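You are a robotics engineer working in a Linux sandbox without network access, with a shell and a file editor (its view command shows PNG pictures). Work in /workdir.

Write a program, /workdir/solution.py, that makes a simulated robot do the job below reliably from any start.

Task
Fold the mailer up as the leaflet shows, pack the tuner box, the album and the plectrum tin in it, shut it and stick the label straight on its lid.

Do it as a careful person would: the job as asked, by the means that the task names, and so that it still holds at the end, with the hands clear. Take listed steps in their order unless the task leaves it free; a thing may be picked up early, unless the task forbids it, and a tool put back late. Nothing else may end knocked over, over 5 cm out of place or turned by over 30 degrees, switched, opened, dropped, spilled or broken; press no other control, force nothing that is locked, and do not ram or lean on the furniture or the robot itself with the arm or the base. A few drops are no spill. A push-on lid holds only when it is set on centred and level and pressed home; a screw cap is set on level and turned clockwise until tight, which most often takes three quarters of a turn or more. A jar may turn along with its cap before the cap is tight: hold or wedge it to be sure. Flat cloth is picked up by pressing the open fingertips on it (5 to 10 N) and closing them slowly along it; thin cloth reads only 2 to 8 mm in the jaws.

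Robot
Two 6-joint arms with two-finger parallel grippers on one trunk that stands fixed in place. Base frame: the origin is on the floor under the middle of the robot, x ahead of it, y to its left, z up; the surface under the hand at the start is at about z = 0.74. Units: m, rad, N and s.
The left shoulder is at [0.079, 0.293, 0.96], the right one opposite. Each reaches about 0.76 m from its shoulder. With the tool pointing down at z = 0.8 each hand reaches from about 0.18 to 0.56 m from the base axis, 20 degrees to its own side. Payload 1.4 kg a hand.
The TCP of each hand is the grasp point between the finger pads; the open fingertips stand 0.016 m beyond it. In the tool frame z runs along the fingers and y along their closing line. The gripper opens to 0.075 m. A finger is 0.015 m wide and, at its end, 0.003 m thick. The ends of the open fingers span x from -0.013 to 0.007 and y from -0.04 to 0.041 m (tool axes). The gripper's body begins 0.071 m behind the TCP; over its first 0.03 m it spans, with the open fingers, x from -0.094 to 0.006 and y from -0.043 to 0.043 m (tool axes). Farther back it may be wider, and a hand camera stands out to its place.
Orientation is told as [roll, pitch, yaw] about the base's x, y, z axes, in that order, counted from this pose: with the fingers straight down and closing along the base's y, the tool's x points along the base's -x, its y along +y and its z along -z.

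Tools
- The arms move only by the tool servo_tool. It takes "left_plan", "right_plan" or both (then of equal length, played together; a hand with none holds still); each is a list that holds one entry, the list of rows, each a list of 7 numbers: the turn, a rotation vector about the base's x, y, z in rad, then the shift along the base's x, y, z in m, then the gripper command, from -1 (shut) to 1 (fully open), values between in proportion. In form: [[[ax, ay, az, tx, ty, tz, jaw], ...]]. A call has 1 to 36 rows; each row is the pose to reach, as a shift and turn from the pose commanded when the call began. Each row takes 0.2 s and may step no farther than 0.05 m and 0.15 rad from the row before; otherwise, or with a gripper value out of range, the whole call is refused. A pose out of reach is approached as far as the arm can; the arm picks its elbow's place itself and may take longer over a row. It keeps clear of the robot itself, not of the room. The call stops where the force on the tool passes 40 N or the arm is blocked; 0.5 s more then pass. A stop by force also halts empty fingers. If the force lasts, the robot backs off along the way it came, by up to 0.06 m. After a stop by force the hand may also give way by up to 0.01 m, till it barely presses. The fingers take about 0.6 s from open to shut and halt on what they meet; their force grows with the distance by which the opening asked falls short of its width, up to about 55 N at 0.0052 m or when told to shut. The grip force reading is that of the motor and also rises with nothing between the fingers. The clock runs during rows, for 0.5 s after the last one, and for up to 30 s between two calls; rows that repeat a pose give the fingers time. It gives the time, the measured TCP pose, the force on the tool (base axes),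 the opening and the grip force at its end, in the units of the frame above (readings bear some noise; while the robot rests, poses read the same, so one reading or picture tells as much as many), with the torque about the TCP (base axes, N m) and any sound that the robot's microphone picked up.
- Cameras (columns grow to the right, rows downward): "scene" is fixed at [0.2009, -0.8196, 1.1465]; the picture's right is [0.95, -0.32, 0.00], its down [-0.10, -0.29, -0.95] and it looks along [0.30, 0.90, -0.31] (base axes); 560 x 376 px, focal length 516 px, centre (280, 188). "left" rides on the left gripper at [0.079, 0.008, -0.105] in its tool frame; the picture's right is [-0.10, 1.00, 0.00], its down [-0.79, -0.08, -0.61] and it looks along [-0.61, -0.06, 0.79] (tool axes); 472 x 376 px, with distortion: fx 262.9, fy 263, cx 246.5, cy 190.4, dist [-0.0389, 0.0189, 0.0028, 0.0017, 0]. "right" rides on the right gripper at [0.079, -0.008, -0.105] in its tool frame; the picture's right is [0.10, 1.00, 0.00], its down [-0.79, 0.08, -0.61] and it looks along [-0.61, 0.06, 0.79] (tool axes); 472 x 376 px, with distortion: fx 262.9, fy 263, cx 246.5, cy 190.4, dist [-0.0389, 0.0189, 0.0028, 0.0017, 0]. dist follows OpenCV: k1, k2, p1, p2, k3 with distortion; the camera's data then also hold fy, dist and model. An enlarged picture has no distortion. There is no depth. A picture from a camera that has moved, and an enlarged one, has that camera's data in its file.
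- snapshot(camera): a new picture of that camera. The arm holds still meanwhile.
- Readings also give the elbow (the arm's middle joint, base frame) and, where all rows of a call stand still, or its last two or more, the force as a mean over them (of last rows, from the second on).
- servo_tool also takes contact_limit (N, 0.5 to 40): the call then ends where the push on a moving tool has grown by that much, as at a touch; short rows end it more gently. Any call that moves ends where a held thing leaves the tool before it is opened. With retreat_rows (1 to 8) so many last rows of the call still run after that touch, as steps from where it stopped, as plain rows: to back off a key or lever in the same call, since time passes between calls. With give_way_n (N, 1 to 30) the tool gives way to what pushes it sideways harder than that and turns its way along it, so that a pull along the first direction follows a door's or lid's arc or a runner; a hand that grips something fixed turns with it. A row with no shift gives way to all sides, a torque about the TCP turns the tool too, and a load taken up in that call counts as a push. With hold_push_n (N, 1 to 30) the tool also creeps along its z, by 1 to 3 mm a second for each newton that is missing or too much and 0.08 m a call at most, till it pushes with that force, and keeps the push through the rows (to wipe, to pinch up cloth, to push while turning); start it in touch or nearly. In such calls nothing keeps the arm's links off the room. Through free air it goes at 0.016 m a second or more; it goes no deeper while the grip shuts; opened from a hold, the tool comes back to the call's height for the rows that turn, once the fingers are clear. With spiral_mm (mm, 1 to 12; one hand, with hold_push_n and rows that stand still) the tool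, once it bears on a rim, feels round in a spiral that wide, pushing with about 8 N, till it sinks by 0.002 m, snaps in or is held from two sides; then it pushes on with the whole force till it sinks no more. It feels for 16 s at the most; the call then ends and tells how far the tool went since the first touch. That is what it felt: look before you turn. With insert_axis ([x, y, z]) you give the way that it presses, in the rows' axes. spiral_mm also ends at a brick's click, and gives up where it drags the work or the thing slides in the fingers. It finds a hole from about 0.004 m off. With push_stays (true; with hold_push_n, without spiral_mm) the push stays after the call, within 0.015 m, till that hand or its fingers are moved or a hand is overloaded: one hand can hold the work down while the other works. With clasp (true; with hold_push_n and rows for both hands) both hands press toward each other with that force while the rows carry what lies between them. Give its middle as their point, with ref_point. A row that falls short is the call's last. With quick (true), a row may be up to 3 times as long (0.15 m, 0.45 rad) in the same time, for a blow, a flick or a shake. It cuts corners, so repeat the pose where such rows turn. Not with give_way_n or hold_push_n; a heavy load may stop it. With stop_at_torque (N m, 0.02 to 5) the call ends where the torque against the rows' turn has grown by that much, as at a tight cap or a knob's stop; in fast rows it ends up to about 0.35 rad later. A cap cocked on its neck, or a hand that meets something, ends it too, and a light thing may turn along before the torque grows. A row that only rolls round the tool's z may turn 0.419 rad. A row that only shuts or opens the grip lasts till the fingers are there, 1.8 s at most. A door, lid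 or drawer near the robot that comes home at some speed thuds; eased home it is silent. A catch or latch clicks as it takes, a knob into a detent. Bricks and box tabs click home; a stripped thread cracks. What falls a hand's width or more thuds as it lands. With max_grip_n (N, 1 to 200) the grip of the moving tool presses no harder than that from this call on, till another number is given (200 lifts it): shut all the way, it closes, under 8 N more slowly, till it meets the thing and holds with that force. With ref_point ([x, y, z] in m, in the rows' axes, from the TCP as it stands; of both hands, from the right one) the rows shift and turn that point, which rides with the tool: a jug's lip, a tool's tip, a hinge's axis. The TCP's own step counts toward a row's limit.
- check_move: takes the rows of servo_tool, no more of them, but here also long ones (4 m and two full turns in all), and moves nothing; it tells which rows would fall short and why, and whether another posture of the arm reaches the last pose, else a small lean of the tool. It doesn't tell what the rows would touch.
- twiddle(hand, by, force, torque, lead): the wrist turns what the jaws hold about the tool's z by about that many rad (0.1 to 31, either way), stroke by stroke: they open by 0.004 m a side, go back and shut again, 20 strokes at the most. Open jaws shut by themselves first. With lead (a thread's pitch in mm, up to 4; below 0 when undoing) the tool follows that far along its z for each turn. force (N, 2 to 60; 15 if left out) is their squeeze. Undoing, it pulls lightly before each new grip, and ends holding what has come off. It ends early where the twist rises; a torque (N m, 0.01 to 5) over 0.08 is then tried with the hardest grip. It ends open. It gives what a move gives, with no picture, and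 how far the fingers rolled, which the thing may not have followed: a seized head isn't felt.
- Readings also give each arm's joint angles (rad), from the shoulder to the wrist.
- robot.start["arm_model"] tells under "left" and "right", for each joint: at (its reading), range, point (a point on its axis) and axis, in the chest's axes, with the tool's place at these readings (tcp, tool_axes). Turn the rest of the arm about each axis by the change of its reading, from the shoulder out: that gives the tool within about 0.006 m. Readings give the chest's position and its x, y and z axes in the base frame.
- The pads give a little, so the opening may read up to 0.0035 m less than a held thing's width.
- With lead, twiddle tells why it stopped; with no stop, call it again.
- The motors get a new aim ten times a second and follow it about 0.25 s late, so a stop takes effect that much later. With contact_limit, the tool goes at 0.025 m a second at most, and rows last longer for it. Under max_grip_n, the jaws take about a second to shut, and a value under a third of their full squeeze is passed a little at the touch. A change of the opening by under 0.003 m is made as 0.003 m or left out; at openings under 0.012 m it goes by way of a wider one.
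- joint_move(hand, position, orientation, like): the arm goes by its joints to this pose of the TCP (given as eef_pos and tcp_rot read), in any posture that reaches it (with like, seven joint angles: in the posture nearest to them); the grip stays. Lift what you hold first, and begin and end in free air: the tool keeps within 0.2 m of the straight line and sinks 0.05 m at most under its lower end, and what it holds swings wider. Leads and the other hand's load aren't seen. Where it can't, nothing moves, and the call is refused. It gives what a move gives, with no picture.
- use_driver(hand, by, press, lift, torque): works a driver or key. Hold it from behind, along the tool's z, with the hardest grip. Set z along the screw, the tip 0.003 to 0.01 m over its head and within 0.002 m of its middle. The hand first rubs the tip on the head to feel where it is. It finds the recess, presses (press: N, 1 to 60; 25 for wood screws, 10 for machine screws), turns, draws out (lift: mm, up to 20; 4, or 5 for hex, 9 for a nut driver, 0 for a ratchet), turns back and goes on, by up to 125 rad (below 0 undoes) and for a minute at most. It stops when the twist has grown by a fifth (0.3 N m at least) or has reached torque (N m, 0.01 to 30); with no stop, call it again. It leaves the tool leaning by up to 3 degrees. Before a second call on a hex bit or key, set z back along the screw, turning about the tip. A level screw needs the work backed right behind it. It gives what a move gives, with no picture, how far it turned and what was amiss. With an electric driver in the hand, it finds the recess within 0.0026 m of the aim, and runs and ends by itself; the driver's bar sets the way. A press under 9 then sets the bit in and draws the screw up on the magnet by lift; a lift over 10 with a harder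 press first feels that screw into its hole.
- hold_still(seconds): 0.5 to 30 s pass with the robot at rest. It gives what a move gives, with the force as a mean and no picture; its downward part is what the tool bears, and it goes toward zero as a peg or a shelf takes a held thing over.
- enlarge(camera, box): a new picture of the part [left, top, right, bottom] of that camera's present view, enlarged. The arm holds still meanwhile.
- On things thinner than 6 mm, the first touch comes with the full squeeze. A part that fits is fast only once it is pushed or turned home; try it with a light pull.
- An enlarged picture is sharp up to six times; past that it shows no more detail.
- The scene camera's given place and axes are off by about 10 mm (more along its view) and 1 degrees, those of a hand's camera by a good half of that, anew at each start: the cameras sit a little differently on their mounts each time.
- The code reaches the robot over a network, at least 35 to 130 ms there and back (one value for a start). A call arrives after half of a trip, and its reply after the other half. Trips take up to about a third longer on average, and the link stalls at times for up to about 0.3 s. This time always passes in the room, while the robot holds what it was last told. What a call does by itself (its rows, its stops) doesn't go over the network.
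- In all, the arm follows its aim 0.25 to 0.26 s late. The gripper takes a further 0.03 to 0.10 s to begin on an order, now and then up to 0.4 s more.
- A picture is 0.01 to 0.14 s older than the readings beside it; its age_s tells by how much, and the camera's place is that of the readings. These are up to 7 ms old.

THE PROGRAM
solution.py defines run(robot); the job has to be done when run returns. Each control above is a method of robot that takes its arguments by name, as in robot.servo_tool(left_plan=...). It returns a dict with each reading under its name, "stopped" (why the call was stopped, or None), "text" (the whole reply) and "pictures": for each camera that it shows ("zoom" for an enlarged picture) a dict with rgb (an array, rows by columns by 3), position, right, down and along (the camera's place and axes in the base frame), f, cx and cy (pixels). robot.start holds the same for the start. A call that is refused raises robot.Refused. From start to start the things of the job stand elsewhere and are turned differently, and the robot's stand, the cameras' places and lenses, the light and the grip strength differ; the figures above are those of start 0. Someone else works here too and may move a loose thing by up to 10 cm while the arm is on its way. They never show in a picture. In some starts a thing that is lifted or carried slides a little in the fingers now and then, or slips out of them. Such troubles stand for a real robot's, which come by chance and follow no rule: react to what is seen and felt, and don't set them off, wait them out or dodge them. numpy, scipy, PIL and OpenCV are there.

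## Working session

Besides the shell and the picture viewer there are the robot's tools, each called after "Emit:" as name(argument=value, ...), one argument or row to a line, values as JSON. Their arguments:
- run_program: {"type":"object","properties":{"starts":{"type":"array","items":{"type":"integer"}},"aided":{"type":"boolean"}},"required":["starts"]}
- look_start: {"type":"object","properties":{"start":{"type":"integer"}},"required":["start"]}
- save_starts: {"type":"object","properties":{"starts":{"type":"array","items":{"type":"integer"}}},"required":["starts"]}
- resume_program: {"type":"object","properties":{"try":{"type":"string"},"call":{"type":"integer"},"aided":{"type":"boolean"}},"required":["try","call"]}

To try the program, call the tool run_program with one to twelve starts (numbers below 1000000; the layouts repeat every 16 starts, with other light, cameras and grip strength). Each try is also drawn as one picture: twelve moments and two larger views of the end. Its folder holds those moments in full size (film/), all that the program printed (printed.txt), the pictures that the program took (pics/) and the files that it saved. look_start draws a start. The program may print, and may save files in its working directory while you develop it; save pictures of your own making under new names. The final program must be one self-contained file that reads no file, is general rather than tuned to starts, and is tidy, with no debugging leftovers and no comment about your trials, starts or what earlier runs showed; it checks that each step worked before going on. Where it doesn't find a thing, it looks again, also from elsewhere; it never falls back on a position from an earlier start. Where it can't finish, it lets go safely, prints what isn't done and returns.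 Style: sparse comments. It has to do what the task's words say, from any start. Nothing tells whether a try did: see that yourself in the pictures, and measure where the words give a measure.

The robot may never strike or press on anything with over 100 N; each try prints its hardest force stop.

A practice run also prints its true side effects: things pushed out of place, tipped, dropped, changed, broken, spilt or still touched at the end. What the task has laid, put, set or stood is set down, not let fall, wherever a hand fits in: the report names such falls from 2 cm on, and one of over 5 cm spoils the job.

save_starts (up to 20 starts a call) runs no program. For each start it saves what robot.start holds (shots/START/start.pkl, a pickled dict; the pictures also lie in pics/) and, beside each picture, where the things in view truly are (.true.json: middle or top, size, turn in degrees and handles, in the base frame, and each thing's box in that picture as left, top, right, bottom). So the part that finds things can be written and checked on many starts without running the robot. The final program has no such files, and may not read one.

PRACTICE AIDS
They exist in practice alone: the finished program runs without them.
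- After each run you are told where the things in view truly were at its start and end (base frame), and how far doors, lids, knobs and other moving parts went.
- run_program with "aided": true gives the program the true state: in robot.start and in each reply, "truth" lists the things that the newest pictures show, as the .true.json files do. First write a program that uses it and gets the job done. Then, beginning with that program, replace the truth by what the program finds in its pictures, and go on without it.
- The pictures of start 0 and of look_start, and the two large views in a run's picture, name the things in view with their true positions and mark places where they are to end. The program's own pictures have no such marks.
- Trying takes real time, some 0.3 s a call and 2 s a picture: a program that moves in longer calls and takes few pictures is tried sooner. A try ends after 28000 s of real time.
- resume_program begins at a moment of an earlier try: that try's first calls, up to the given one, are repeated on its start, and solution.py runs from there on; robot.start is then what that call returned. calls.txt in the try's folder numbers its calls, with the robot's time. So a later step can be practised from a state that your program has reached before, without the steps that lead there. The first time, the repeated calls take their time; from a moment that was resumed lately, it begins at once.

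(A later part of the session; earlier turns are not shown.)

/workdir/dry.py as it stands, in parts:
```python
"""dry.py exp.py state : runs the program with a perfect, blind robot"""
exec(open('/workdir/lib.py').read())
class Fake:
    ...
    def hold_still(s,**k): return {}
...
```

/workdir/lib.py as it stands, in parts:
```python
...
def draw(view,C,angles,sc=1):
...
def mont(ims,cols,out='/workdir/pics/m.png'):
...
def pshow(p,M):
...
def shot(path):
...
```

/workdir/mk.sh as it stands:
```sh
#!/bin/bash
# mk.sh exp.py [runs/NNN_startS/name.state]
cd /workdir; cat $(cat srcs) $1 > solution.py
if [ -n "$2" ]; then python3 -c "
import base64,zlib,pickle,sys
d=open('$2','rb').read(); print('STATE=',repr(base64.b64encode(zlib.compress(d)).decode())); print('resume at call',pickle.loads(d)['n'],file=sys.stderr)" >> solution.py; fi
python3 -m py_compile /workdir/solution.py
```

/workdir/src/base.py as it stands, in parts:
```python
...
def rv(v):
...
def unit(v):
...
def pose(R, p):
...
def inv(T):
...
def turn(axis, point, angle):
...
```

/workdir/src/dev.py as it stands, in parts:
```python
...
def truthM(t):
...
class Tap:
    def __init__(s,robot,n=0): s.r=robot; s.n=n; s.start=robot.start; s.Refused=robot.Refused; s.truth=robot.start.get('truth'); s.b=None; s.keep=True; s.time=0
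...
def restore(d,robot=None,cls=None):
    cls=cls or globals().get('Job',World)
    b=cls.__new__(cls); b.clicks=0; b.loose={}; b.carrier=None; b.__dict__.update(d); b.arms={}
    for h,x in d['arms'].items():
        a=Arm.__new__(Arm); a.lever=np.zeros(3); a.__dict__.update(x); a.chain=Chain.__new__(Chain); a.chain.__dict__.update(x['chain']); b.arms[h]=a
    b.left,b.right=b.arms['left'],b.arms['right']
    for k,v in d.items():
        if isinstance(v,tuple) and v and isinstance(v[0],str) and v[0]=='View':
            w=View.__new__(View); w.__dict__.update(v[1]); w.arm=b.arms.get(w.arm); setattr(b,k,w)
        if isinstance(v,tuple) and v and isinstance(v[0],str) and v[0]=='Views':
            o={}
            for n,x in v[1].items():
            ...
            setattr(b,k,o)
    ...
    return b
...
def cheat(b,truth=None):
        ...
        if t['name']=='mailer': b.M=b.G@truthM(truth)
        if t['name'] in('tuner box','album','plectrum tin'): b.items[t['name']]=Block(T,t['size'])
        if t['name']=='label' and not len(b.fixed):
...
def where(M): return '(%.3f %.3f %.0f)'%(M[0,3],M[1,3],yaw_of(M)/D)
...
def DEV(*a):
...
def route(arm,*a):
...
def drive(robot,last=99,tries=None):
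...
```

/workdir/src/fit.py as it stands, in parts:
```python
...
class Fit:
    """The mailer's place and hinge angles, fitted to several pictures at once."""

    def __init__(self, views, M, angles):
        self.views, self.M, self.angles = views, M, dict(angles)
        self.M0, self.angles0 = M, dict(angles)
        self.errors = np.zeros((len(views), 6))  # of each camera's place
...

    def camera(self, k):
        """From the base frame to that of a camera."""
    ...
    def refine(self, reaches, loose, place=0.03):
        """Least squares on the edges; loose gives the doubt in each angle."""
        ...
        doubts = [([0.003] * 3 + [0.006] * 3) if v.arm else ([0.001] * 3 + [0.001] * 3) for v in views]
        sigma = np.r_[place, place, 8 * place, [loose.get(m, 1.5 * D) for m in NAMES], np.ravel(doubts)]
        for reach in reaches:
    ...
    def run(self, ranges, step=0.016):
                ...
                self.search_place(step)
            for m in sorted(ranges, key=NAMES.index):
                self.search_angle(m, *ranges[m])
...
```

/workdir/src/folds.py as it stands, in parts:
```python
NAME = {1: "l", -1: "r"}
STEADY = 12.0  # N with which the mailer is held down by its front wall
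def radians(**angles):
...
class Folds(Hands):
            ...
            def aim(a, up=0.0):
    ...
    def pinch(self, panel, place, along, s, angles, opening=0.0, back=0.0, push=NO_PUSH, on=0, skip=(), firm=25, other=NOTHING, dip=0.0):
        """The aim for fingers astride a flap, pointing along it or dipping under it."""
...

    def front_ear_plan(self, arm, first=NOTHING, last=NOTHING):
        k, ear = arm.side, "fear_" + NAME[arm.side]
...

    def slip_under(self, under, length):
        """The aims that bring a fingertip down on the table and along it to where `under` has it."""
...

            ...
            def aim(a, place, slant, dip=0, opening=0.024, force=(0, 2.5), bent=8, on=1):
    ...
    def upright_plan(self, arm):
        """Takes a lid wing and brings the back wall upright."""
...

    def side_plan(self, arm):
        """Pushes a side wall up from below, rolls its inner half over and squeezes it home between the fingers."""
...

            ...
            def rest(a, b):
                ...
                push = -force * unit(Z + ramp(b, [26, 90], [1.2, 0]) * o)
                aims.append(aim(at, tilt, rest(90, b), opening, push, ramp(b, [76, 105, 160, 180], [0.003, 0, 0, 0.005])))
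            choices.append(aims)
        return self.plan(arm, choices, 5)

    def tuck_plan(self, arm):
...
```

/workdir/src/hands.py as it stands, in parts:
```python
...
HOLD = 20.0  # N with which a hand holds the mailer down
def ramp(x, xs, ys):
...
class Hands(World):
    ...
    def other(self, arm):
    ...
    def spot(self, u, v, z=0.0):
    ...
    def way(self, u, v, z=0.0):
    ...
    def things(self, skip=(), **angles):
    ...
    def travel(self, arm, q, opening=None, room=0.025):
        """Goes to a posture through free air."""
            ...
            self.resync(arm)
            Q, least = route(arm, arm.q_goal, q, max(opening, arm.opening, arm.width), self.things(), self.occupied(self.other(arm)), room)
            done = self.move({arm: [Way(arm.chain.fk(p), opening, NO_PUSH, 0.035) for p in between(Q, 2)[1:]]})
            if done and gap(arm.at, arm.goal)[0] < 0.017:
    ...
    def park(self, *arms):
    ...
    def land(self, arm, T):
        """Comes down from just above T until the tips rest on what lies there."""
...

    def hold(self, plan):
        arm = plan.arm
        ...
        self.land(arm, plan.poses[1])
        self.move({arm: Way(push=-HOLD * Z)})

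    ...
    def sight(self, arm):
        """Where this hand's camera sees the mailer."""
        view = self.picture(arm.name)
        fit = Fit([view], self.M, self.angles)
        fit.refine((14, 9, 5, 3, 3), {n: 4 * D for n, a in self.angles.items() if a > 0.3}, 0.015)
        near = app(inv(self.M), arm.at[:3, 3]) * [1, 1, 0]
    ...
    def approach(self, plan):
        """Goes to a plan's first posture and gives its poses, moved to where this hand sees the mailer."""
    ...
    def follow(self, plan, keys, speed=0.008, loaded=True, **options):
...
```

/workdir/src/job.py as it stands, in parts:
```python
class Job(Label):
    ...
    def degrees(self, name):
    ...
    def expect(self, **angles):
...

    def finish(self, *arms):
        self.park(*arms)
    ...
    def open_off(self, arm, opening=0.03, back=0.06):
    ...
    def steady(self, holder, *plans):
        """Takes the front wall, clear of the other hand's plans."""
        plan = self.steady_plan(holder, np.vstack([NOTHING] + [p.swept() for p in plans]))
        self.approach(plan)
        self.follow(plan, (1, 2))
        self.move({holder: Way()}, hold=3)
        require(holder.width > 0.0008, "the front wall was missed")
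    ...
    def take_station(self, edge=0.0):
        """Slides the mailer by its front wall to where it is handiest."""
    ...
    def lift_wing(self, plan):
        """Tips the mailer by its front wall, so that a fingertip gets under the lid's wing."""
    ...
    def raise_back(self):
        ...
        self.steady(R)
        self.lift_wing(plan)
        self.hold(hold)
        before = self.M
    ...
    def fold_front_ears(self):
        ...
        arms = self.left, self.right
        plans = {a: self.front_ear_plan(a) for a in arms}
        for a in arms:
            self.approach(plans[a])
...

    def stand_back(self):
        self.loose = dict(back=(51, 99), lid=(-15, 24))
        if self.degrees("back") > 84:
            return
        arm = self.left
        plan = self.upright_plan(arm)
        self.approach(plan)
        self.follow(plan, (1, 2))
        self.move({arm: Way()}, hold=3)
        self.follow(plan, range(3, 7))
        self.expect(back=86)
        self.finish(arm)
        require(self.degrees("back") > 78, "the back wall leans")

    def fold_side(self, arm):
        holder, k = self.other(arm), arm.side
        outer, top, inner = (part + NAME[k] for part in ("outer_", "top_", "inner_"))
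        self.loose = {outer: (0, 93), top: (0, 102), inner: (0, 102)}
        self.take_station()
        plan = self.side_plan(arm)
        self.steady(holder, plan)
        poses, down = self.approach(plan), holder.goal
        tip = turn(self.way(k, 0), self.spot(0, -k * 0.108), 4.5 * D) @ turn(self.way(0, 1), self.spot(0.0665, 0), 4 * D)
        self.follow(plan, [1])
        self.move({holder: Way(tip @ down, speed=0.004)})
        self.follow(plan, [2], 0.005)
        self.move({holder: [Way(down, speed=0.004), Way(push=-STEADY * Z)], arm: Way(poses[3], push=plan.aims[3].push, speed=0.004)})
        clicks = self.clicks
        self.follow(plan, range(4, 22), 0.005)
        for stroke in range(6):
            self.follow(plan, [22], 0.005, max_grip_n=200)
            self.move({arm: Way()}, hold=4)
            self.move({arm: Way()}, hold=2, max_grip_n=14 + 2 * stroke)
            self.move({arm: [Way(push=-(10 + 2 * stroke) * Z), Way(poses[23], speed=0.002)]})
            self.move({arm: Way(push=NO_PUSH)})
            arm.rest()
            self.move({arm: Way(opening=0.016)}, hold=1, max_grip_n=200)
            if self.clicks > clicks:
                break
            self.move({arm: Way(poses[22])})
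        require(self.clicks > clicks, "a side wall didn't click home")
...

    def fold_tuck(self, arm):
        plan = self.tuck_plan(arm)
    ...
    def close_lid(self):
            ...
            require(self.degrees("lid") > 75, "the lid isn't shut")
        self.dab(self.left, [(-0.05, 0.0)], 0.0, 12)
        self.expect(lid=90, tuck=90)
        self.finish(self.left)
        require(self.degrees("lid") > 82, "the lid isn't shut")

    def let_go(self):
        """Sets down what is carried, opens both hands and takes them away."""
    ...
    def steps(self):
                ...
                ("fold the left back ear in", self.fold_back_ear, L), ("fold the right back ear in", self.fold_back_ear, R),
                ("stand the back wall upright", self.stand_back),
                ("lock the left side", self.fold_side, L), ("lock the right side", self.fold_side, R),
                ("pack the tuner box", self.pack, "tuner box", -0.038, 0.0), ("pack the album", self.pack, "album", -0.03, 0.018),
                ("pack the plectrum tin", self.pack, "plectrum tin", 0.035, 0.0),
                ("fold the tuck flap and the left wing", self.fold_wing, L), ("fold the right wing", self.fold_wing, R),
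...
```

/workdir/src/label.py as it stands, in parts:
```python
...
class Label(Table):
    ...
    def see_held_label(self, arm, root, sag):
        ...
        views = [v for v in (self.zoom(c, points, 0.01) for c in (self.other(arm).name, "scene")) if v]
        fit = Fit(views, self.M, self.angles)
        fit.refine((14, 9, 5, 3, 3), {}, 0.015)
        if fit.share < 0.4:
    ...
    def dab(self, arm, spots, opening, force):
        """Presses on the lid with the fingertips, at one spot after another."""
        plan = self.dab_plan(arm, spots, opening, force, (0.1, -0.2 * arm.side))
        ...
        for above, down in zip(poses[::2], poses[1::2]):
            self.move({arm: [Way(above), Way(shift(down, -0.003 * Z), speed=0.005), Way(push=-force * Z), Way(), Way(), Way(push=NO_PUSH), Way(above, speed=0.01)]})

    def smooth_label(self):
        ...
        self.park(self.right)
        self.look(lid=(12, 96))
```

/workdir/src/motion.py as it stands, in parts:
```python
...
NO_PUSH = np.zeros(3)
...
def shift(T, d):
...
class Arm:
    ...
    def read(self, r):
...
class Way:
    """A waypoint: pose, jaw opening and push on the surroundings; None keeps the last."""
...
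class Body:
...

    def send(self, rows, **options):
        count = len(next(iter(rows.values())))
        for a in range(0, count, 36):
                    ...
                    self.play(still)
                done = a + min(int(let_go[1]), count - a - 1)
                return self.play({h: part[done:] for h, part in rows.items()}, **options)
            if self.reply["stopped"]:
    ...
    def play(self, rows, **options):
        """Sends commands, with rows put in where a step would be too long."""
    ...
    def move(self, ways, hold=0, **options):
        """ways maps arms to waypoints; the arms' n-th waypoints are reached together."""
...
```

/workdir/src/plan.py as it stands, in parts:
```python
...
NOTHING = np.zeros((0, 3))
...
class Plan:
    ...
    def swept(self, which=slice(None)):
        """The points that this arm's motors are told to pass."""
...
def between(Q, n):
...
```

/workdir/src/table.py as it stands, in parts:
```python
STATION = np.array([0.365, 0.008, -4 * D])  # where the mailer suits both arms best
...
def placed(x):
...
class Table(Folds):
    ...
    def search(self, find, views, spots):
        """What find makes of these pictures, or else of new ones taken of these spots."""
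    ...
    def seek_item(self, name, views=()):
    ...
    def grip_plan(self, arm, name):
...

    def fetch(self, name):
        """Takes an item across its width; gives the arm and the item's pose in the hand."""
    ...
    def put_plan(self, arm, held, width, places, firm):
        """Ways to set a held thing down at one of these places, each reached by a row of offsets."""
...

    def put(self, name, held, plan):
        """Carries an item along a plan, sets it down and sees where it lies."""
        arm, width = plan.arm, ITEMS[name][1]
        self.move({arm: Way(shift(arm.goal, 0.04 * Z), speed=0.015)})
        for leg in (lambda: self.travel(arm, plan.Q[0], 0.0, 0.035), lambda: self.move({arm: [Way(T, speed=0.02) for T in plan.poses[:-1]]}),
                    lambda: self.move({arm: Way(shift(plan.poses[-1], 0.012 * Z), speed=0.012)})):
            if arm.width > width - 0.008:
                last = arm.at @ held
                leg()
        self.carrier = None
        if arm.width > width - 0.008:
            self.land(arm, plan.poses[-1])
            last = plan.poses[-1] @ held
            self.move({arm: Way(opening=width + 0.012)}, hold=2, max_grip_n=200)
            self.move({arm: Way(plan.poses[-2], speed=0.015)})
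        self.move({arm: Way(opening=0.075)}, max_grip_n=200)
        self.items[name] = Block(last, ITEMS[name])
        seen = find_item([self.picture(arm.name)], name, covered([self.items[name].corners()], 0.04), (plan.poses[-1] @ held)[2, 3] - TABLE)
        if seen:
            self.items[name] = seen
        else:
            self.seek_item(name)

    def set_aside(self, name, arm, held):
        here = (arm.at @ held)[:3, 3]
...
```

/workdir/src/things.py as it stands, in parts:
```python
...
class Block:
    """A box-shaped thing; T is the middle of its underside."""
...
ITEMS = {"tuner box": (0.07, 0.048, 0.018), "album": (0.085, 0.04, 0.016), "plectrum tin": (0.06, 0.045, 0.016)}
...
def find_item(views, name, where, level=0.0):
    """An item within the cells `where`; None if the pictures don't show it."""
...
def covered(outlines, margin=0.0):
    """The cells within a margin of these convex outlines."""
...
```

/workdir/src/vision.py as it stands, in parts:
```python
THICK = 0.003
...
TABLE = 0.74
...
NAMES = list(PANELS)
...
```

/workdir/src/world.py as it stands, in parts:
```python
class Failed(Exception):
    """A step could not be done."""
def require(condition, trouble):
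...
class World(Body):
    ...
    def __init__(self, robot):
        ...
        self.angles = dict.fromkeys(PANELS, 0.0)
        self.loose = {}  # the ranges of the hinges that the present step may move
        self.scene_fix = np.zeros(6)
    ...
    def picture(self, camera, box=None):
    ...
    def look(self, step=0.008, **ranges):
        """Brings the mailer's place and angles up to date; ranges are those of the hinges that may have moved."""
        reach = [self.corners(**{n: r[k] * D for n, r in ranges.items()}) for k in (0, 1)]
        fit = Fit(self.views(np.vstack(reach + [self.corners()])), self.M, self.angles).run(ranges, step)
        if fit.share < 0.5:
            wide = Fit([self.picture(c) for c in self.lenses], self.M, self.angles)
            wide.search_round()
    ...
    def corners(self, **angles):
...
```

View /workdir/pics/m.png

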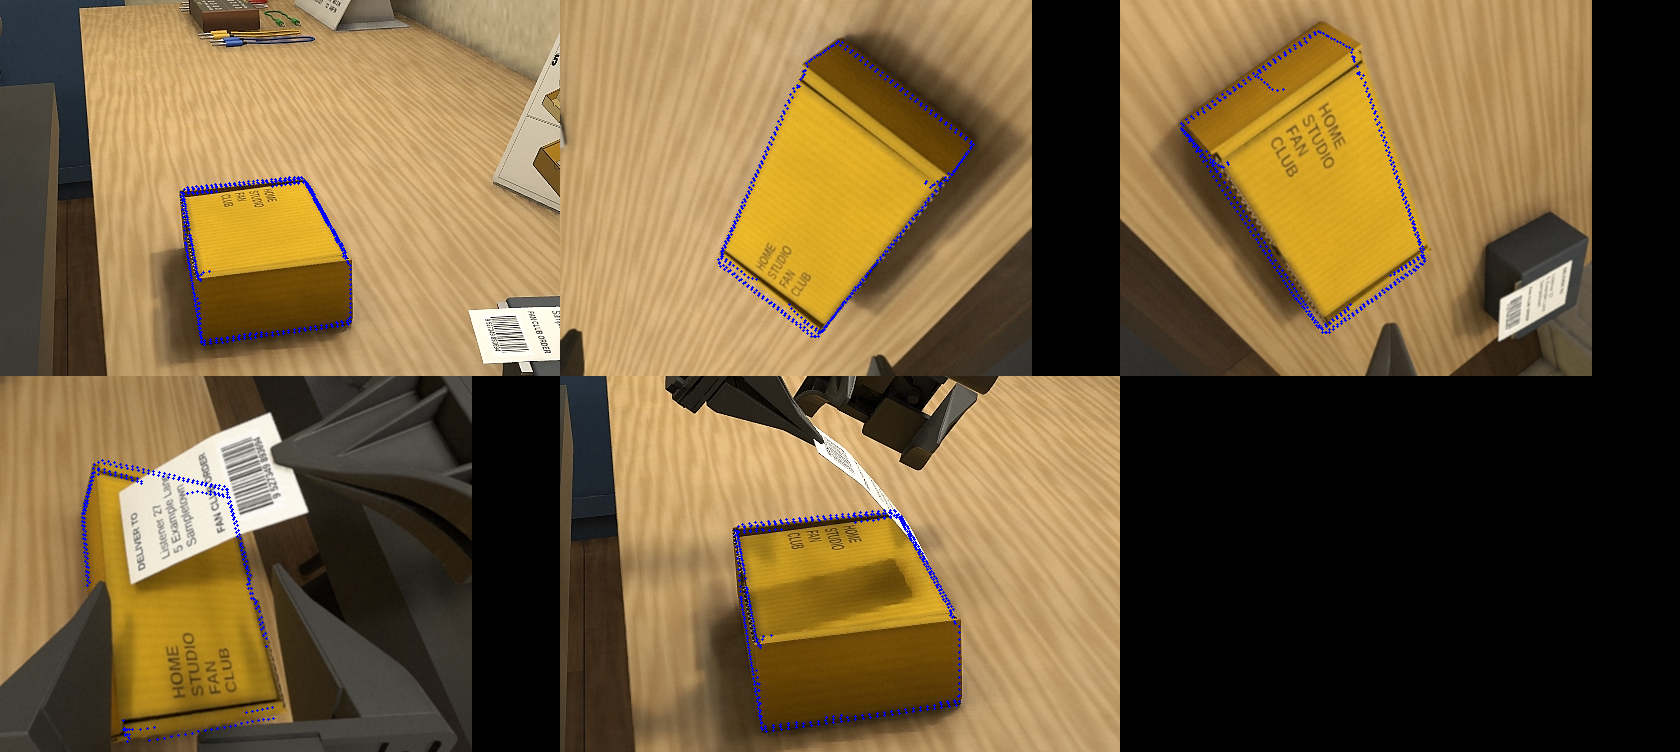

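```bash
cd /workdir; cat > ed.py <<'EOF'
def sub(f,a,b,n=1):
    f='/workdir/src/'+f+'.py'; s=open(f).read(); assert a in s,(f,a); open(f,'w').write(s.replace(a,b) if n==0 else s.replace(a,b,n))
def swap(f,start,end,new):
    f='/workdir/src/'+f+'.py'; s=open(f).read(); a=s.index(start); b=s.index(end,a+1) if end else len(s); open(f,'w').write(s[:a]+new+s[b:])
EOF
python3 - <<'EOF'
exec(open('/workdir/ed.py').read())
sub('fit','''    def __init__(self, views, M, angles):
        self.views, self.M, self.angles = views, M, dict(angles)
''','''    def __init__(self, views, M, angles, locked=()):
        self.views, self.M, self.angles, self.locked = views, M, dict(angles), locked
''')
sub('fit',"[loose.get(m, 1.5 * D) for m in NAMES]","[1e-5 if m in self.locked else loose.get(m, 1.5 * D) for m in NAMES]")
sub('fit',"for m in sorted(ranges, key=NAMES.index):","for m in sorted(set(ranges) - set(self.locked), key=NAMES.index):")
sub('world',"self.M, self.angles).run(ranges, step)","self.M, self.angles, self.locked).run(ranges, step)")
sub('world',"self.lenses], self.M, self.angles)","self.lenses], self.M, self.angles, self.locked)")
sub('world',"        self.loose = {}","        self.locked = set()  # the hinges that can no longer move\n        self.loose = {}")
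sub('hands',"Fit([view], self.M, self.angles)","Fit([view], self.M, self.angles, self.locked)")
sub('label',"Fit(views, self.M, self.angles)","Fit(views, self.M, self.angles, self.locked)")
sub('label',"fit.refine((14, 9, 5, 3, 3), {}, 0.015)","fit.refine((14, 9, 5, 3, 3), {}, 0.004)")
sub('dev',"b.loose={}; b.carrier=None;","b.loose={}; b.locked=set(); b.carrier=None;")
# resume after stops
sub('motion','''    def send(self, rows, **options):
''','''    def send(self, rows, again=2, **options):
        """Plays rows of commands; after a stop by force it takes them up again that many times."""
''')
sub('motion','''            let_go = re.search(r"row (\\d+).*left the tool", self.reply["stopped"] or "")
            if let_go:
''','''            stop = re.search(r"row (\\d+).*(left the tool|force on the tool)", self.reply["stopped"] or "")
            if stop and (again or "left" in stop[2]):
''')
sub('motion','''                done = a + min(int(let_go[1]), count - a - 1)
                return self.play({h: part[done:] for h, part in rows.items()}, **options)''','''                done = a + min(int(stop[1]), count - a - 1)
                return self.play({h: part[done:] for h, part in rows.items()}, again=again - ("force" in stop[2]), **options)''')
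sub('hands',"between(Q, 2)[1:]]})","between(Q, 2)[1:]]}, again=0)")
sub('hands',"Q, least = route(","Q, _ = route(")
sub('hands','''    def hold(self, plan):''','''    def hold(self, plan, force=HOLD):''')
sub('hands',"self.move({arm: Way(push=-HOLD * Z)})","self.move({arm: Way(push=-force * Z)})")
# put
swap('table',"    def put(self","    def set_aside",'''    def put(self, name, held, plan):
        """Carries an item along a plan, sets it down and sees where it lies."""
        arm, width = plan.arm, ITEMS[name][1]
        for leg in (lambda: self.move({arm: Way(shift(arm.goal, 0.04 * Z), speed=0.015)}),
                    lambda: self.travel(arm, plan.Q[0], 0.0, 0.035),
                    lambda: self.move({arm: [Way(T, speed=0.02) for T in plan.poses[:-1]]}),
                    lambda: self.move({arm: Way(shift(plan.poses[-1], 0.012 * Z), speed=0.012)})):
            self.items[name] = Block(arm.at @ held, ITEMS[name])
            last = self.items.pop(name)
            leg()
            if arm.width < width - 0.008:
                self.carrier, self.items[name] = None, last
                self.move({arm: Way(shift(arm.goal, 0.03 * Z), width + 0.012)}, max_grip_n=200)
                return self.seek_item(name)
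        self.land(arm, plan.poses[-1])
        self.move({arm: Way(opening=width + 0.012)}, hold=2, max_grip_n=200)
        self.carrier, self.items[name] = None, Block(plan.poses[-1] @ held, ITEMS[name])
        self.move({arm: Way(plan.poses[-2], speed=0.015)})
        seen = self.find_near(name, self.picture(arm.name))
        if seen is None:
            return self.seek_item(name)
        self.items[name] = seen

'''.replace('''            self.items[name] = Block(arm.at @ held, ITEMS[name])
            last = self.items.pop(name)
''','''            last = Block(arm.at @ held, ITEMS[name])
'''))
sub('table','''    def fetch(self, name):''','''    def find_near(self, name, view):
        item = self.items[name]
        return find_item([view], name, covered([item.corners()], 0.04), item.T[2, 3] - TABLE)

    def fetch(self, name):''')
sub('table','''            view = self.picture(arm.name)
            seen = find_item([view], name, covered([item.corners()], 0.04), item.T[2, 3] - TABLE)
''','''            seen = self.find_near(name, self.picture(arm.name))
''')
# job
sub('job','''    def finish(self''','''    def lock(self, **angles):
        self.expect(**angles)
        self.locked |= set(angles)

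    def finish(self''')
sub('job','''        self.lift_wing(plan)
        self.hold(hold)''','''        self.lift_wing(plan)
        self.hold(hold, 15)''')
sub('job','''        self.approach(plan)
        self.hold(hold)
        n =''','''        self.approach(plan)
        self.hold(hold, 16)
        n =''')
sub('job','''        plans = {a: self.front_ear_plan(a) for a in arms}
''','''        first = self.front_ear_plan(self.left, self.front_ear_plan(self.right).swept([2]))
        plans = {self.left: first, self.right: self.front_ear_plan(self.right, first.swept([6]))}
''')
swap('folds',"    def front_ear_plan","    def slip_under",'''    def front_ear_plan(self, arm, other=NOTHING):
        """Takes a front ear by its edge and bends it round."""
        k, ear = arm.side, "fear_" + NAME[arm.side]
        grasp = (ear, (-0.099, k * 0.146), (1, 0), -k)
        now, front = self.angles[ear] / D, min(self.angles["front"] / D, 88)
        aims = [self.pinch(*grasp, {}, 0.035, back) for back in (0.05, 0.0)]
        aims += [self.pinch(*grasp, radians(**{ear: max(a, now)}, front=front), other=other) for a in (now, 20, 45, 70, 92, 112, 132, 152)]
        return self.plan(arm, [aims], 1)

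''')
swap('job',"    def stand_back","    def fold_tuck",'''    def stand_back(self):
        arm = self.left
        plan = self.upright_plan(arm)
        self.approach(plan)
        self.follow(plan, (1, 2))
        self.move({arm: Way()}, hold=3)
        self.follow(plan, (3, 4))
        self.robot.hold_still(seconds=15)
        self.follow(plan, (5, 6))
        self.expect(back=87)
        self.park(arm)
        self.look(back=(60, 99), lid=(-15, 24))
        require(self.degrees("back") > 78, "the back wall leans")

    def roll_side(self, plan):
        """Tips the mailer to get under a side wall, pushes the wall up and rolls its inner half over."""
        arm, poses, k = plan.arm, plan.poses, plan.arm.side
        holder = self.other(arm)
        down = holder.goal
        tip = turn(self.way(k, 0), self.spot(0, -k * 0.108), 4.5 * D) @ turn(self.way(0, 1), self.spot(0.0665, 0), 4 * D)
        self.follow(plan, [1])
        self.move({holder: Way(tip @ down, speed=0.004)})
        self.follow(plan, [2], 0.005)
        self.move({holder: [Way(down, speed=0.004), Way(push=-STEADY * Z)], arm: Way(poses[3], push=plan.aims[3].push, speed=0.004)})
        self.follow(plan, range(4, len(poses) - 3), 0.005)

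    def crimp_side(self, plan, clicks):
        """Squeezes the inner wall flat and strokes it down until its tabs click into the floor."""
        arm = plan.arm
        self.follow(plan, [-3], 0.005)
        for stroke in range(4):
            self.follow(plan, [-2], 0.005, max_grip_n=200)
            self.move({arm: Way()}, hold=4)
            self.move({arm: Way()}, hold=2, max_grip_n=14 + 2 * stroke)
            self.move({arm: [Way(push=-(10 + 2 * stroke) * Z), Way(plan.poses[-1], speed=0.002)]})
            self.move({arm: Way(push=NO_PUSH)})
            arm.rest()
            self.move({arm: Way(opening=0.016)}, hold=1, max_grip_n=200)
            if self.clicks > clicks:
                return
            self.move({arm: Way(plan.poses[-2])})
        raise Failed("a side wall didn't click home")

    def fold_side(self, arm):
        holder, n = self.other(arm), NAME[arm.side]
        outer, top, inner = "outer_" + n, "top_" + n, "inner_" + n
        self.loose = {outer: (0, 93), top: (0, 102), inner: (0, 111)}
        self.take_station()
        if "back" not in self.locked:
            self.stand_back()
        rolled = self.degrees(top) + self.degrees(inner) > 150
        plan = self.side_plan(arm, rolled)
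        self.steady(holder, plan)
        self.approach(plan)
        clicks = self.clicks
        if rolled:
            self.move({holder: Way(push=-STEADY * Z)})
        else:
            self.roll_side(plan)
        self.expect(**{outer: 90, top: 77, inner: 101})
        self.crimp_side(plan, clicks)
        self.lock(front=90, back=89.5, **{outer: 89.6, top: 80, inner: 99.5, "fear_" + n: 89.6, "bear_" + n: 89.6})
        self.open_off(arm)
        self.open_off(holder)
        self.finish(holder, arm)

''')
sub('job','''                ("stand the back wall upright", self.stand_back),
''','')
sub('folds','''    def side_plan(self, arm):''','''    def side_plan(self, arm, rolled):''')
sub('folds','''                aims.append(aim(at, tilt, rest(90, b), opening, push, ramp(b, [76, 105, 160, 180], [0.003, 0, 0, 0.005])))
''','''                aims.append(aim(at, tilt, rest(90, b), opening, push, ramp(b, [76, 105, 160, 180], [0.003, 0, 0, 0.005])))
            if rolled:
                aims = [aim(aims[-3].at + 0.07 * Z, 0, self.things(), aims[-3].opening, face=0)] + aims[-3:]
''')
sub('job','''-0.038, 0.0), ("pack the album", self.pack, "album", -0.03, 0.018),''','''-0.042, 0.0), ("pack the album", self.pack, "album", -0.036, 0.018),''')
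sub('job','"plectrum tin", 0.035, 0.0)','"plectrum tin", 0.046, 0.0)')
sub('job','''        self.dab(self.left, [(-0.05, 0.0)], 0.0, 12)
        self.expect(lid=90, tuck=90)
        self.finish(self.left)
        require(self.degrees("lid") > 82, "the lid isn't shut")
''','''        depth = self.dab(self.left, [(-0.05, 0.0)], 0.0, 12)
        self.expect(lid=90, tuck=89)
        self.finish(self.left)
        require(depth < 0.006 and self.degrees("lid") > 80, "the lid isn't shut")
        self.lock(lid=90.8, tuck=88.7, wing_l=92, wing_r=92)
''')
sub('label','''at one spot after another."""''','''at one spot after another; gives how far it stood proud."""''')
sub('label','''speed=0.005), Way(push=-force * Z), Way(), Way(), Way(push=NO_PUSH), Way(above, speed=0.01)]})
''','''speed=0.005), Way(push=-force * Z)]}, hold=2)
            proud = (arm.at - down)[2, 3]
            self.move({arm: [Way(push=NO_PUSH), Way(above, speed=0.01)]})
        DEV('proud', proud * 1000)
        return proud
''')
sub('label','''        self.look(lid=(12, 96))
''','')
EOF
cat > t1.py <<'EOF'
exec(open('/workdir/lib.py').read())
K=radians(lid=90.8,tuck=88.7,top_l=80,top_r=80,inner_l=99.5,inner_r=99.5,wing_l=92,wing_r=92,front=90,back=89.5,fear_r=89.6,fear_l=89.6,bear_l=89.6,bear_r=89.6,outer_l=89.6,outer_r=89.6)
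for run,sets in (('077_start0',[(656,657,658),(682,683),(692,693),(720,721,722)]),):
  for ns in sets:
    vs=[]
    for n in ns:
        b,v=shot('runs/%s/shot%04d.pkl'%(run,n)); vs.append(v)
        if any(x['name']=='mailer' for x in v.truth): TM=b.G@truthM(v.truth)
    f=Fit(vs,b.M,{**b.angles,**K},set(K)); f.refine((14,9,5,3,3),{},0.015); print(ns,where(b.M),where(f.M),where(TM),round(f.share,2),(f.errors*1000).round(0).tolist())
    if len(ns)==3:
        f=Fit(vs,b.M,{**b.angles,**K},set(K)-{'lid','tuck'}).run(dict(lid=(-12,96),tuck=(51,99))); print('   lid',f.angles['lid']/D,f.angles['tuck']/D,where(f.M))
VERB=True
b=restore(pickle.load(open('runs/077_start0/s05.state','rb'))); b.M=placed(STATION)
first=b.front_ear_plan(b.left,b.front_ear_plan(b.right).swept([2])); b.front_ear_plan(b.right,first.swept([6]))
b=restore(pickle.load(open('runs/077_start0/s11.state','rb'))); L=b.left
for name,v,level in (("tuner box",-0.042,0),("album",-0.036,0.018),("plectrum tin",0.046,0)):
    p=b.grip_plan(L,name); item=b.items.pop(name); T0=p.poses[1]; across=unit(T0[:3,1]*[-1,-1,0]); held=inv(T0)@pose(np.c_[np.cross(across,Z),across,Z],item.T[:3,3])
    T=b.M@pose(rv(Z*np.pi/2),[-0.002,v,THICK+level]); over=(0.085-level)*Z
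    p=b.put_plan(L,held,ITEMS[name][1],[(T,[over+b.way(0,1)*(0.2-v),over])],25); b.items[name]=Block(T,ITEMS[name]); pshow(p,b.M)
b=restore(pickle.load(open('runs/077_start0/s10.state','rb'))); b.side_plan(b.left,True)
EOF
python3 t1.py
```

```text
(656, 657, 658) (0.344 -0.006 -3) (0.345 -0.004 -3) (0.345 -0.001 -3) 0.71 [[0.0, 0.0, 1.0, 1.0, -0.0, -0.0], [-0.0, -0.0, 2.0, 2.0, -2.0, 7.0], [-3.0, -2.0, -1.0, -4.0, 4.0, -9.0]]
   lid 84.75842156854183 89.18431836684053 (0.345 -0.003 -3)
(682, 683) (0.344 -0.000 -3) (0.345 -0.003 -3) (0.345 -0.001 -3) 0.53 [[-2.0, -3.0, -1.0, -1.0, 1.0, 2.0], [0.0, 0.0, 1.0, 1.0, -0.0, -0.0]]
(692, 693) (0.344 -0.008 -3) (0.344 -0.011 -3) (0.345 -0.001 -3) 0.54 [[0.0, 2.0, 2.0, 0.0, 1.0, 2.0], [-0.0, -0.0, -0.0, -0.0, -0.0, -0.0]]
(720, 721, 722) (0.344 -0.008 -3) (0.344 -0.002 -2) (0.345 -0.001 -3) 0.61 [[0.0, 0.0, 1.0, 1.0, -0.0, -0.0], [0.0, -1.0, 2.0, 1.0, -1.0, 8.0], [-3.0, -3.0, -0.0, -5.0, 4.0, -8.0]]
   lid 85.10832781172911 89.08979672963129 (0.344 -0.001 -2)
    plan front_ear_plan r 0 [93 84 84  0  0  0  0  0  0  0]Traceback (most recent call last):
  File "/workdir/t1.py", line 14, in <module>
    first=b.front_ear_plan(b.left,b.front_ear_plan(b.right).swept([2])); b.front_ear_plan(b.right,first.swept([6]))
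                                  ~~~~~~~~~~~~~~~~~~~~~~~~~~~~~~~^^^^^
  File "<string>", line 170, in swept
TypeError: list indices must be integers or slices, not list
```

```bash
cd /workdir; sed -i 's/swept(\[2\])/swept(slice(2, 3))/; s/swept(\[6\])/swept(slice(6, 7))/' src/job.py t1.py; python3 t1.py | tail -14; cat > t2.py <<'EOF'
exec(open('/workdir/lib.py').read())
K=radians(lid=90.8,tuck=88.7,top_l=80,top_r=80,inner_l=99.5,inner_r=99.5,wing_l=92,wing_r=92,front=90,back=89.5,fear_r=89.6,fear_l=89.6,bear_l=89.6,bear_r=89.6,outer_l=89.6,outer_r=89.6)
vs=[]
for n in (656,657,658):
    b,v=shot('runs/077_start0/shot%04d.pkl'%n); vs.append(v)
ims=[]
for lock in (set(K),set(K)-{'lid','tuck'}):
    f=Fit(vs,b.M,{**b.angles,**K},lock).run(dict(lid=(-12,96),tuck=(51,99)))
    for k,(v,c) in enumerate(zip(vs,((150,160,380,360),(140,20,430,350),(40,10,330,350)))):
        im=draw(v,f.camera(k)@f.M,f.angles,2); ims.append(im[2*c[1]:2*c[3],2*c[0]:2*c[2]])
mont(ims,3)
EOF
python3 t2.py
```

```text
  at [ -2. 200.  88.] z [-0.   -0.25 -0.97] x [-0.    0.97 -0.25] cost 0.0 q [ 16.  17. 116.  45.  76. -79.]
  at [ -2. -42.  88.] z [ 0.02 -0.25 -0.97] x [ 0.    0.97 -0.25] cost 1.0 q [ 49.  37.  85.  47.  80. -45.]
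  at [ -2. -42.   3.] z [ 0.   -0.25 -0.97] x [ 0.01  0.97 -0.25] cost 3.0 q [ 49.  46.  90.  33.  80. -46.]
    plan grip_plan l 0 [0 0]
    plan put_plan l 0 [0 0 0]
  at [ -2. 200.  88.] z [-0.   -0.29 -0.96] x [-0.    0.96 -0.29] cost 0.0 q [ 14.  16. 116.  44.  73. -80.]
  at [ -2. -36.  88.] z [ 0.   -0.3  -0.96] x [ 0.    0.96 -0.3 ] cost 0.0 q [ 47.  36.  88.  45.  77. -46.]
  at [ -2. -36.  21.] z [-0.   -0.29 -0.96] x [ 0.    0.96 -0.29] cost 0.0 q [ 47.  42.  93.  33.  77. -46.]
    plan grip_plan l 0 [0 0]
    plan put_plan l 0 [0 0 1]
  at [ -2. 200.  88.] z [ 0.01 -0.22 -0.98] x [-0.    0.98 -0.22] cost 0.0 q [ 17.  16. 116.  44.  78. -78.]
  at [-2. 46. 88.] z [ 0.02 -0.22 -0.97] x [ 0.    0.97 -0.22] cost 0.1 q [ 40.  27. 101.  44.  80. -54.]
  at [-2. 46.  3.] z [ 0.   -0.22 -0.98] x [ 0.01  0.98 -0.22] cost 0.9 q [ 40.  38. 106.  28.  80. -55.]
    plan side_plan l 1 [1 0 0 8]
```

View /workdir/pics/m.png

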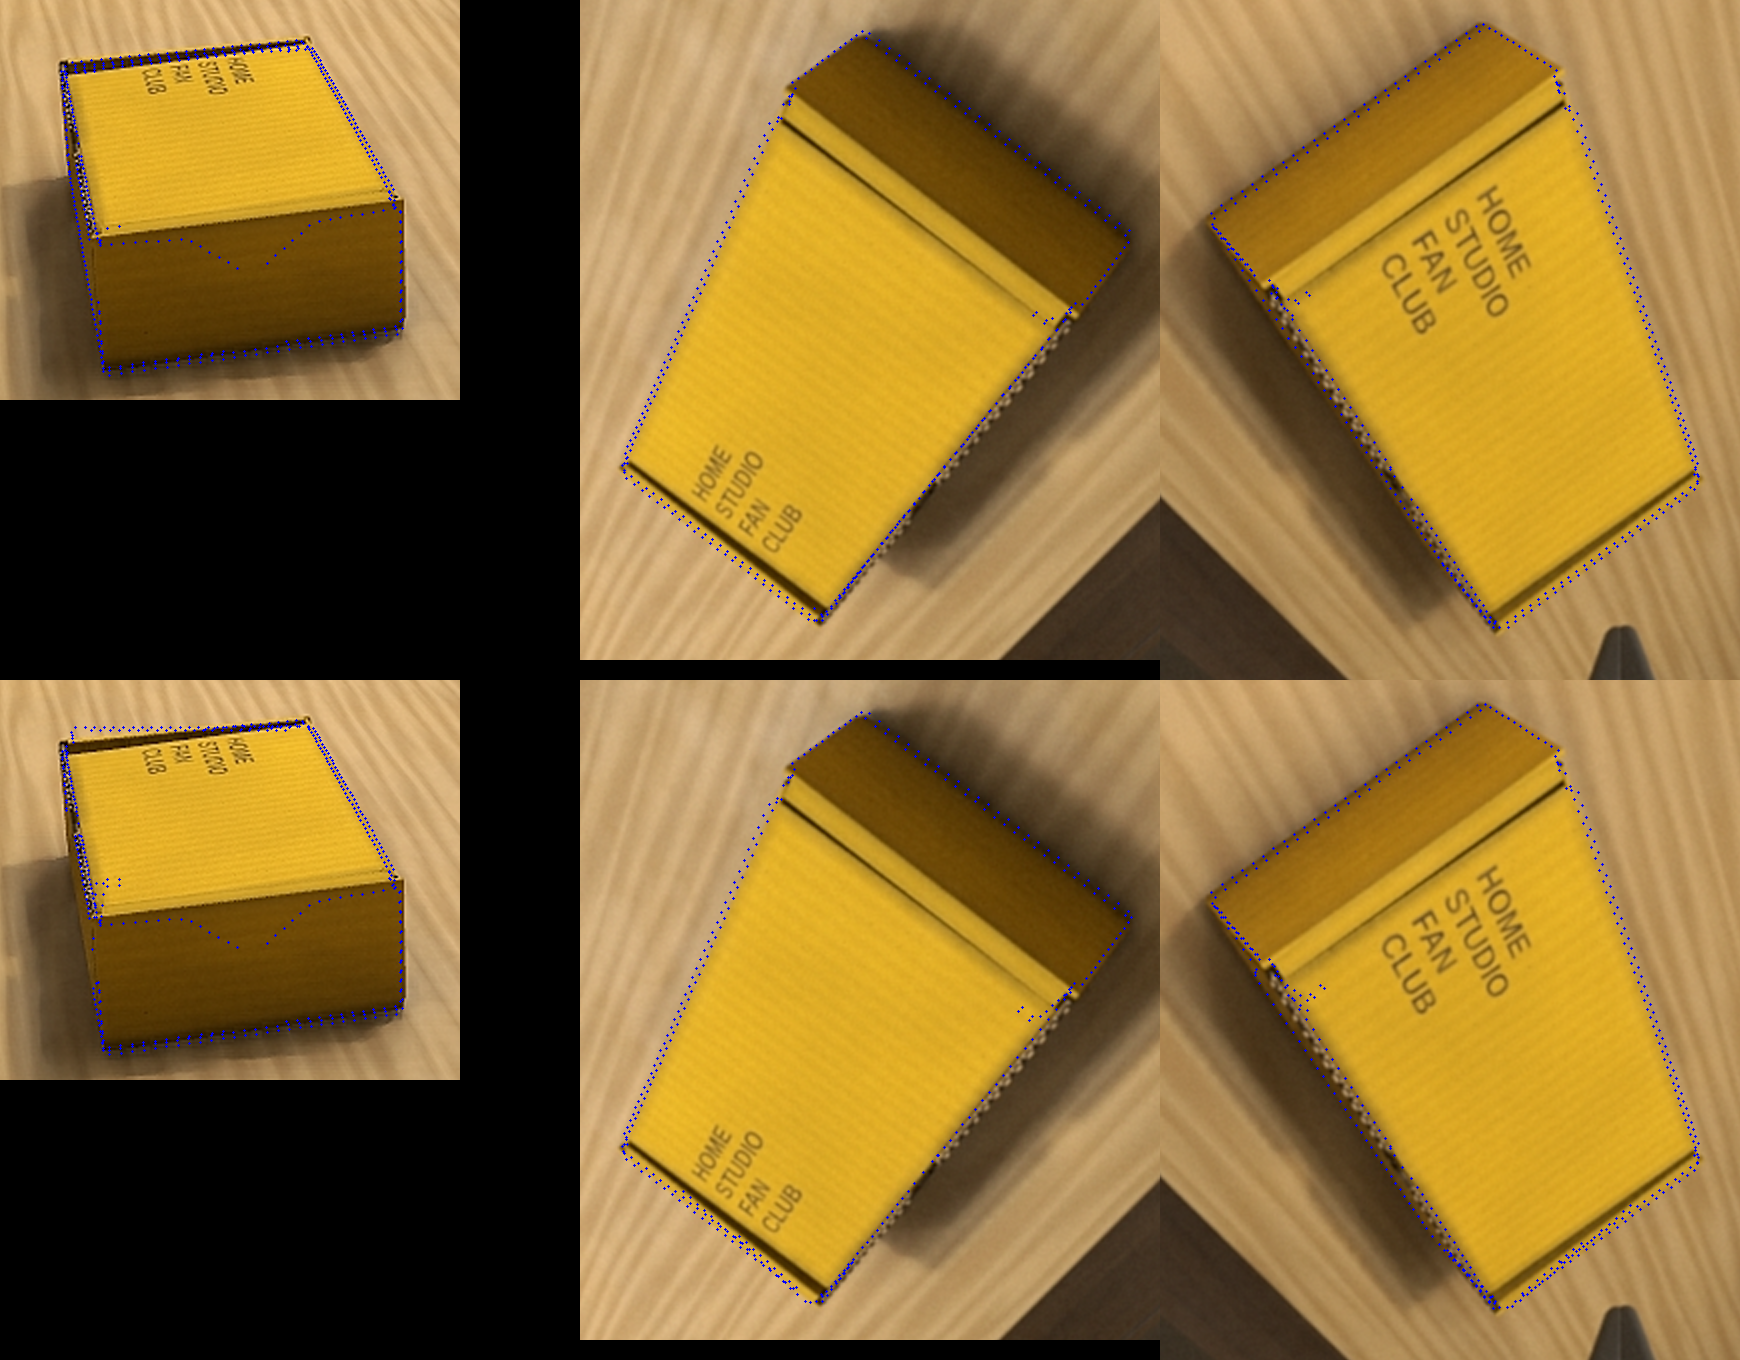

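```bash
cd /workdir; python3 - <<'EOF'
exec(open('/workdir/ed.py').read())
sub('label',"fit.refine((14, 9, 5, 3, 3), {}, 0.004)","fit.refine((14, 9, 5, 3, 3), {}, 0.001)")
sub('job','self.degrees("lid") > 80, "the lid isn\'t shut")\n        self.lock(lid=90.8, tuck=88.7, wing_l=92, wing_r=92)','self.degrees("lid") > 77, "the lid isn\'t shut")\n        self.lock(lid=90.8, tuck=88.7, wing_l=92, wing_r=92)\n        self.look()')
EOF
cat > rep.py <<'EOF'
import sys,glob,re
for d in sorted(glob.glob('/workdir/runs/%s*/'%sys.argv[1])):
    print('#####',d.split('/')[-2]); L=open(d+'log.txt').read().split('\n'); step=''
    for i,l in enumerate(L):
        l=re.sub(r'\s+',' ',l).strip(); show=False
        if l.startswith('=='):
            k=int(l.split()[1]); step=k; show=bool(re.search('pack the plec|smooth|stick',l))
        elif l.startswith('plan'): show=max(map(int,re.findall(r'\d+',l[l.index('['):])))>100
        elif l.startswith('sight'):
            v=list(map(float,re.findall(r'-?[\d.]+',l[5:]))); show=v[1]<0.36 or max(map(abs,v[2:]))>15
        elif l.startswith('look'):
            show=float(l.split()[4])<0.5
            m=re.search(r'err \[ ?(\S+) (\S+) ?\] (\S+)',l)
            show|=bool(m) and (max(abs(float(m[1])),abs(float(m[2])))>6 or abs(float(m[3]))>2)
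            show|=any(abs(float(a)-float(b))>8 for a,b in re.findall(r'(-?\d+)/(-?[\d.]+)\(',l))
        elif l.startswith(('item','label')):
            v=re.findall(r'-?\d+\.\d+',l); show=float(v[0])<(0.75 if l[0]=='i' else 1.3)
        elif l.startswith('held'): show=not L[i+1].strip().startswith('held')
        elif 'click' in l and 'FAILED' not in l: show=False
        elif l.startswith('proud'): show=abs(float(l.split()[1]))>4
        else: show=bool(l)
        if show: print('[%s]'%step,l.replace('; the commanded pose is now the measured one','').replace('the force on the tool passed its limit','force').replace('approached as far as the arm can','')[:int(sys.argv[2]) if len(sys.argv)>2 else 150])
    t=open(d+'printed.txt').read().strip().split('\n')
    if 'Error' in t[-1]: print(t[-1][:200])
EOF
cat > exp/all.py <<'EOF'
def run(robot):
    drive(robot)
EOF
./mk.sh exp/all.py
```

```text
(no output)
```

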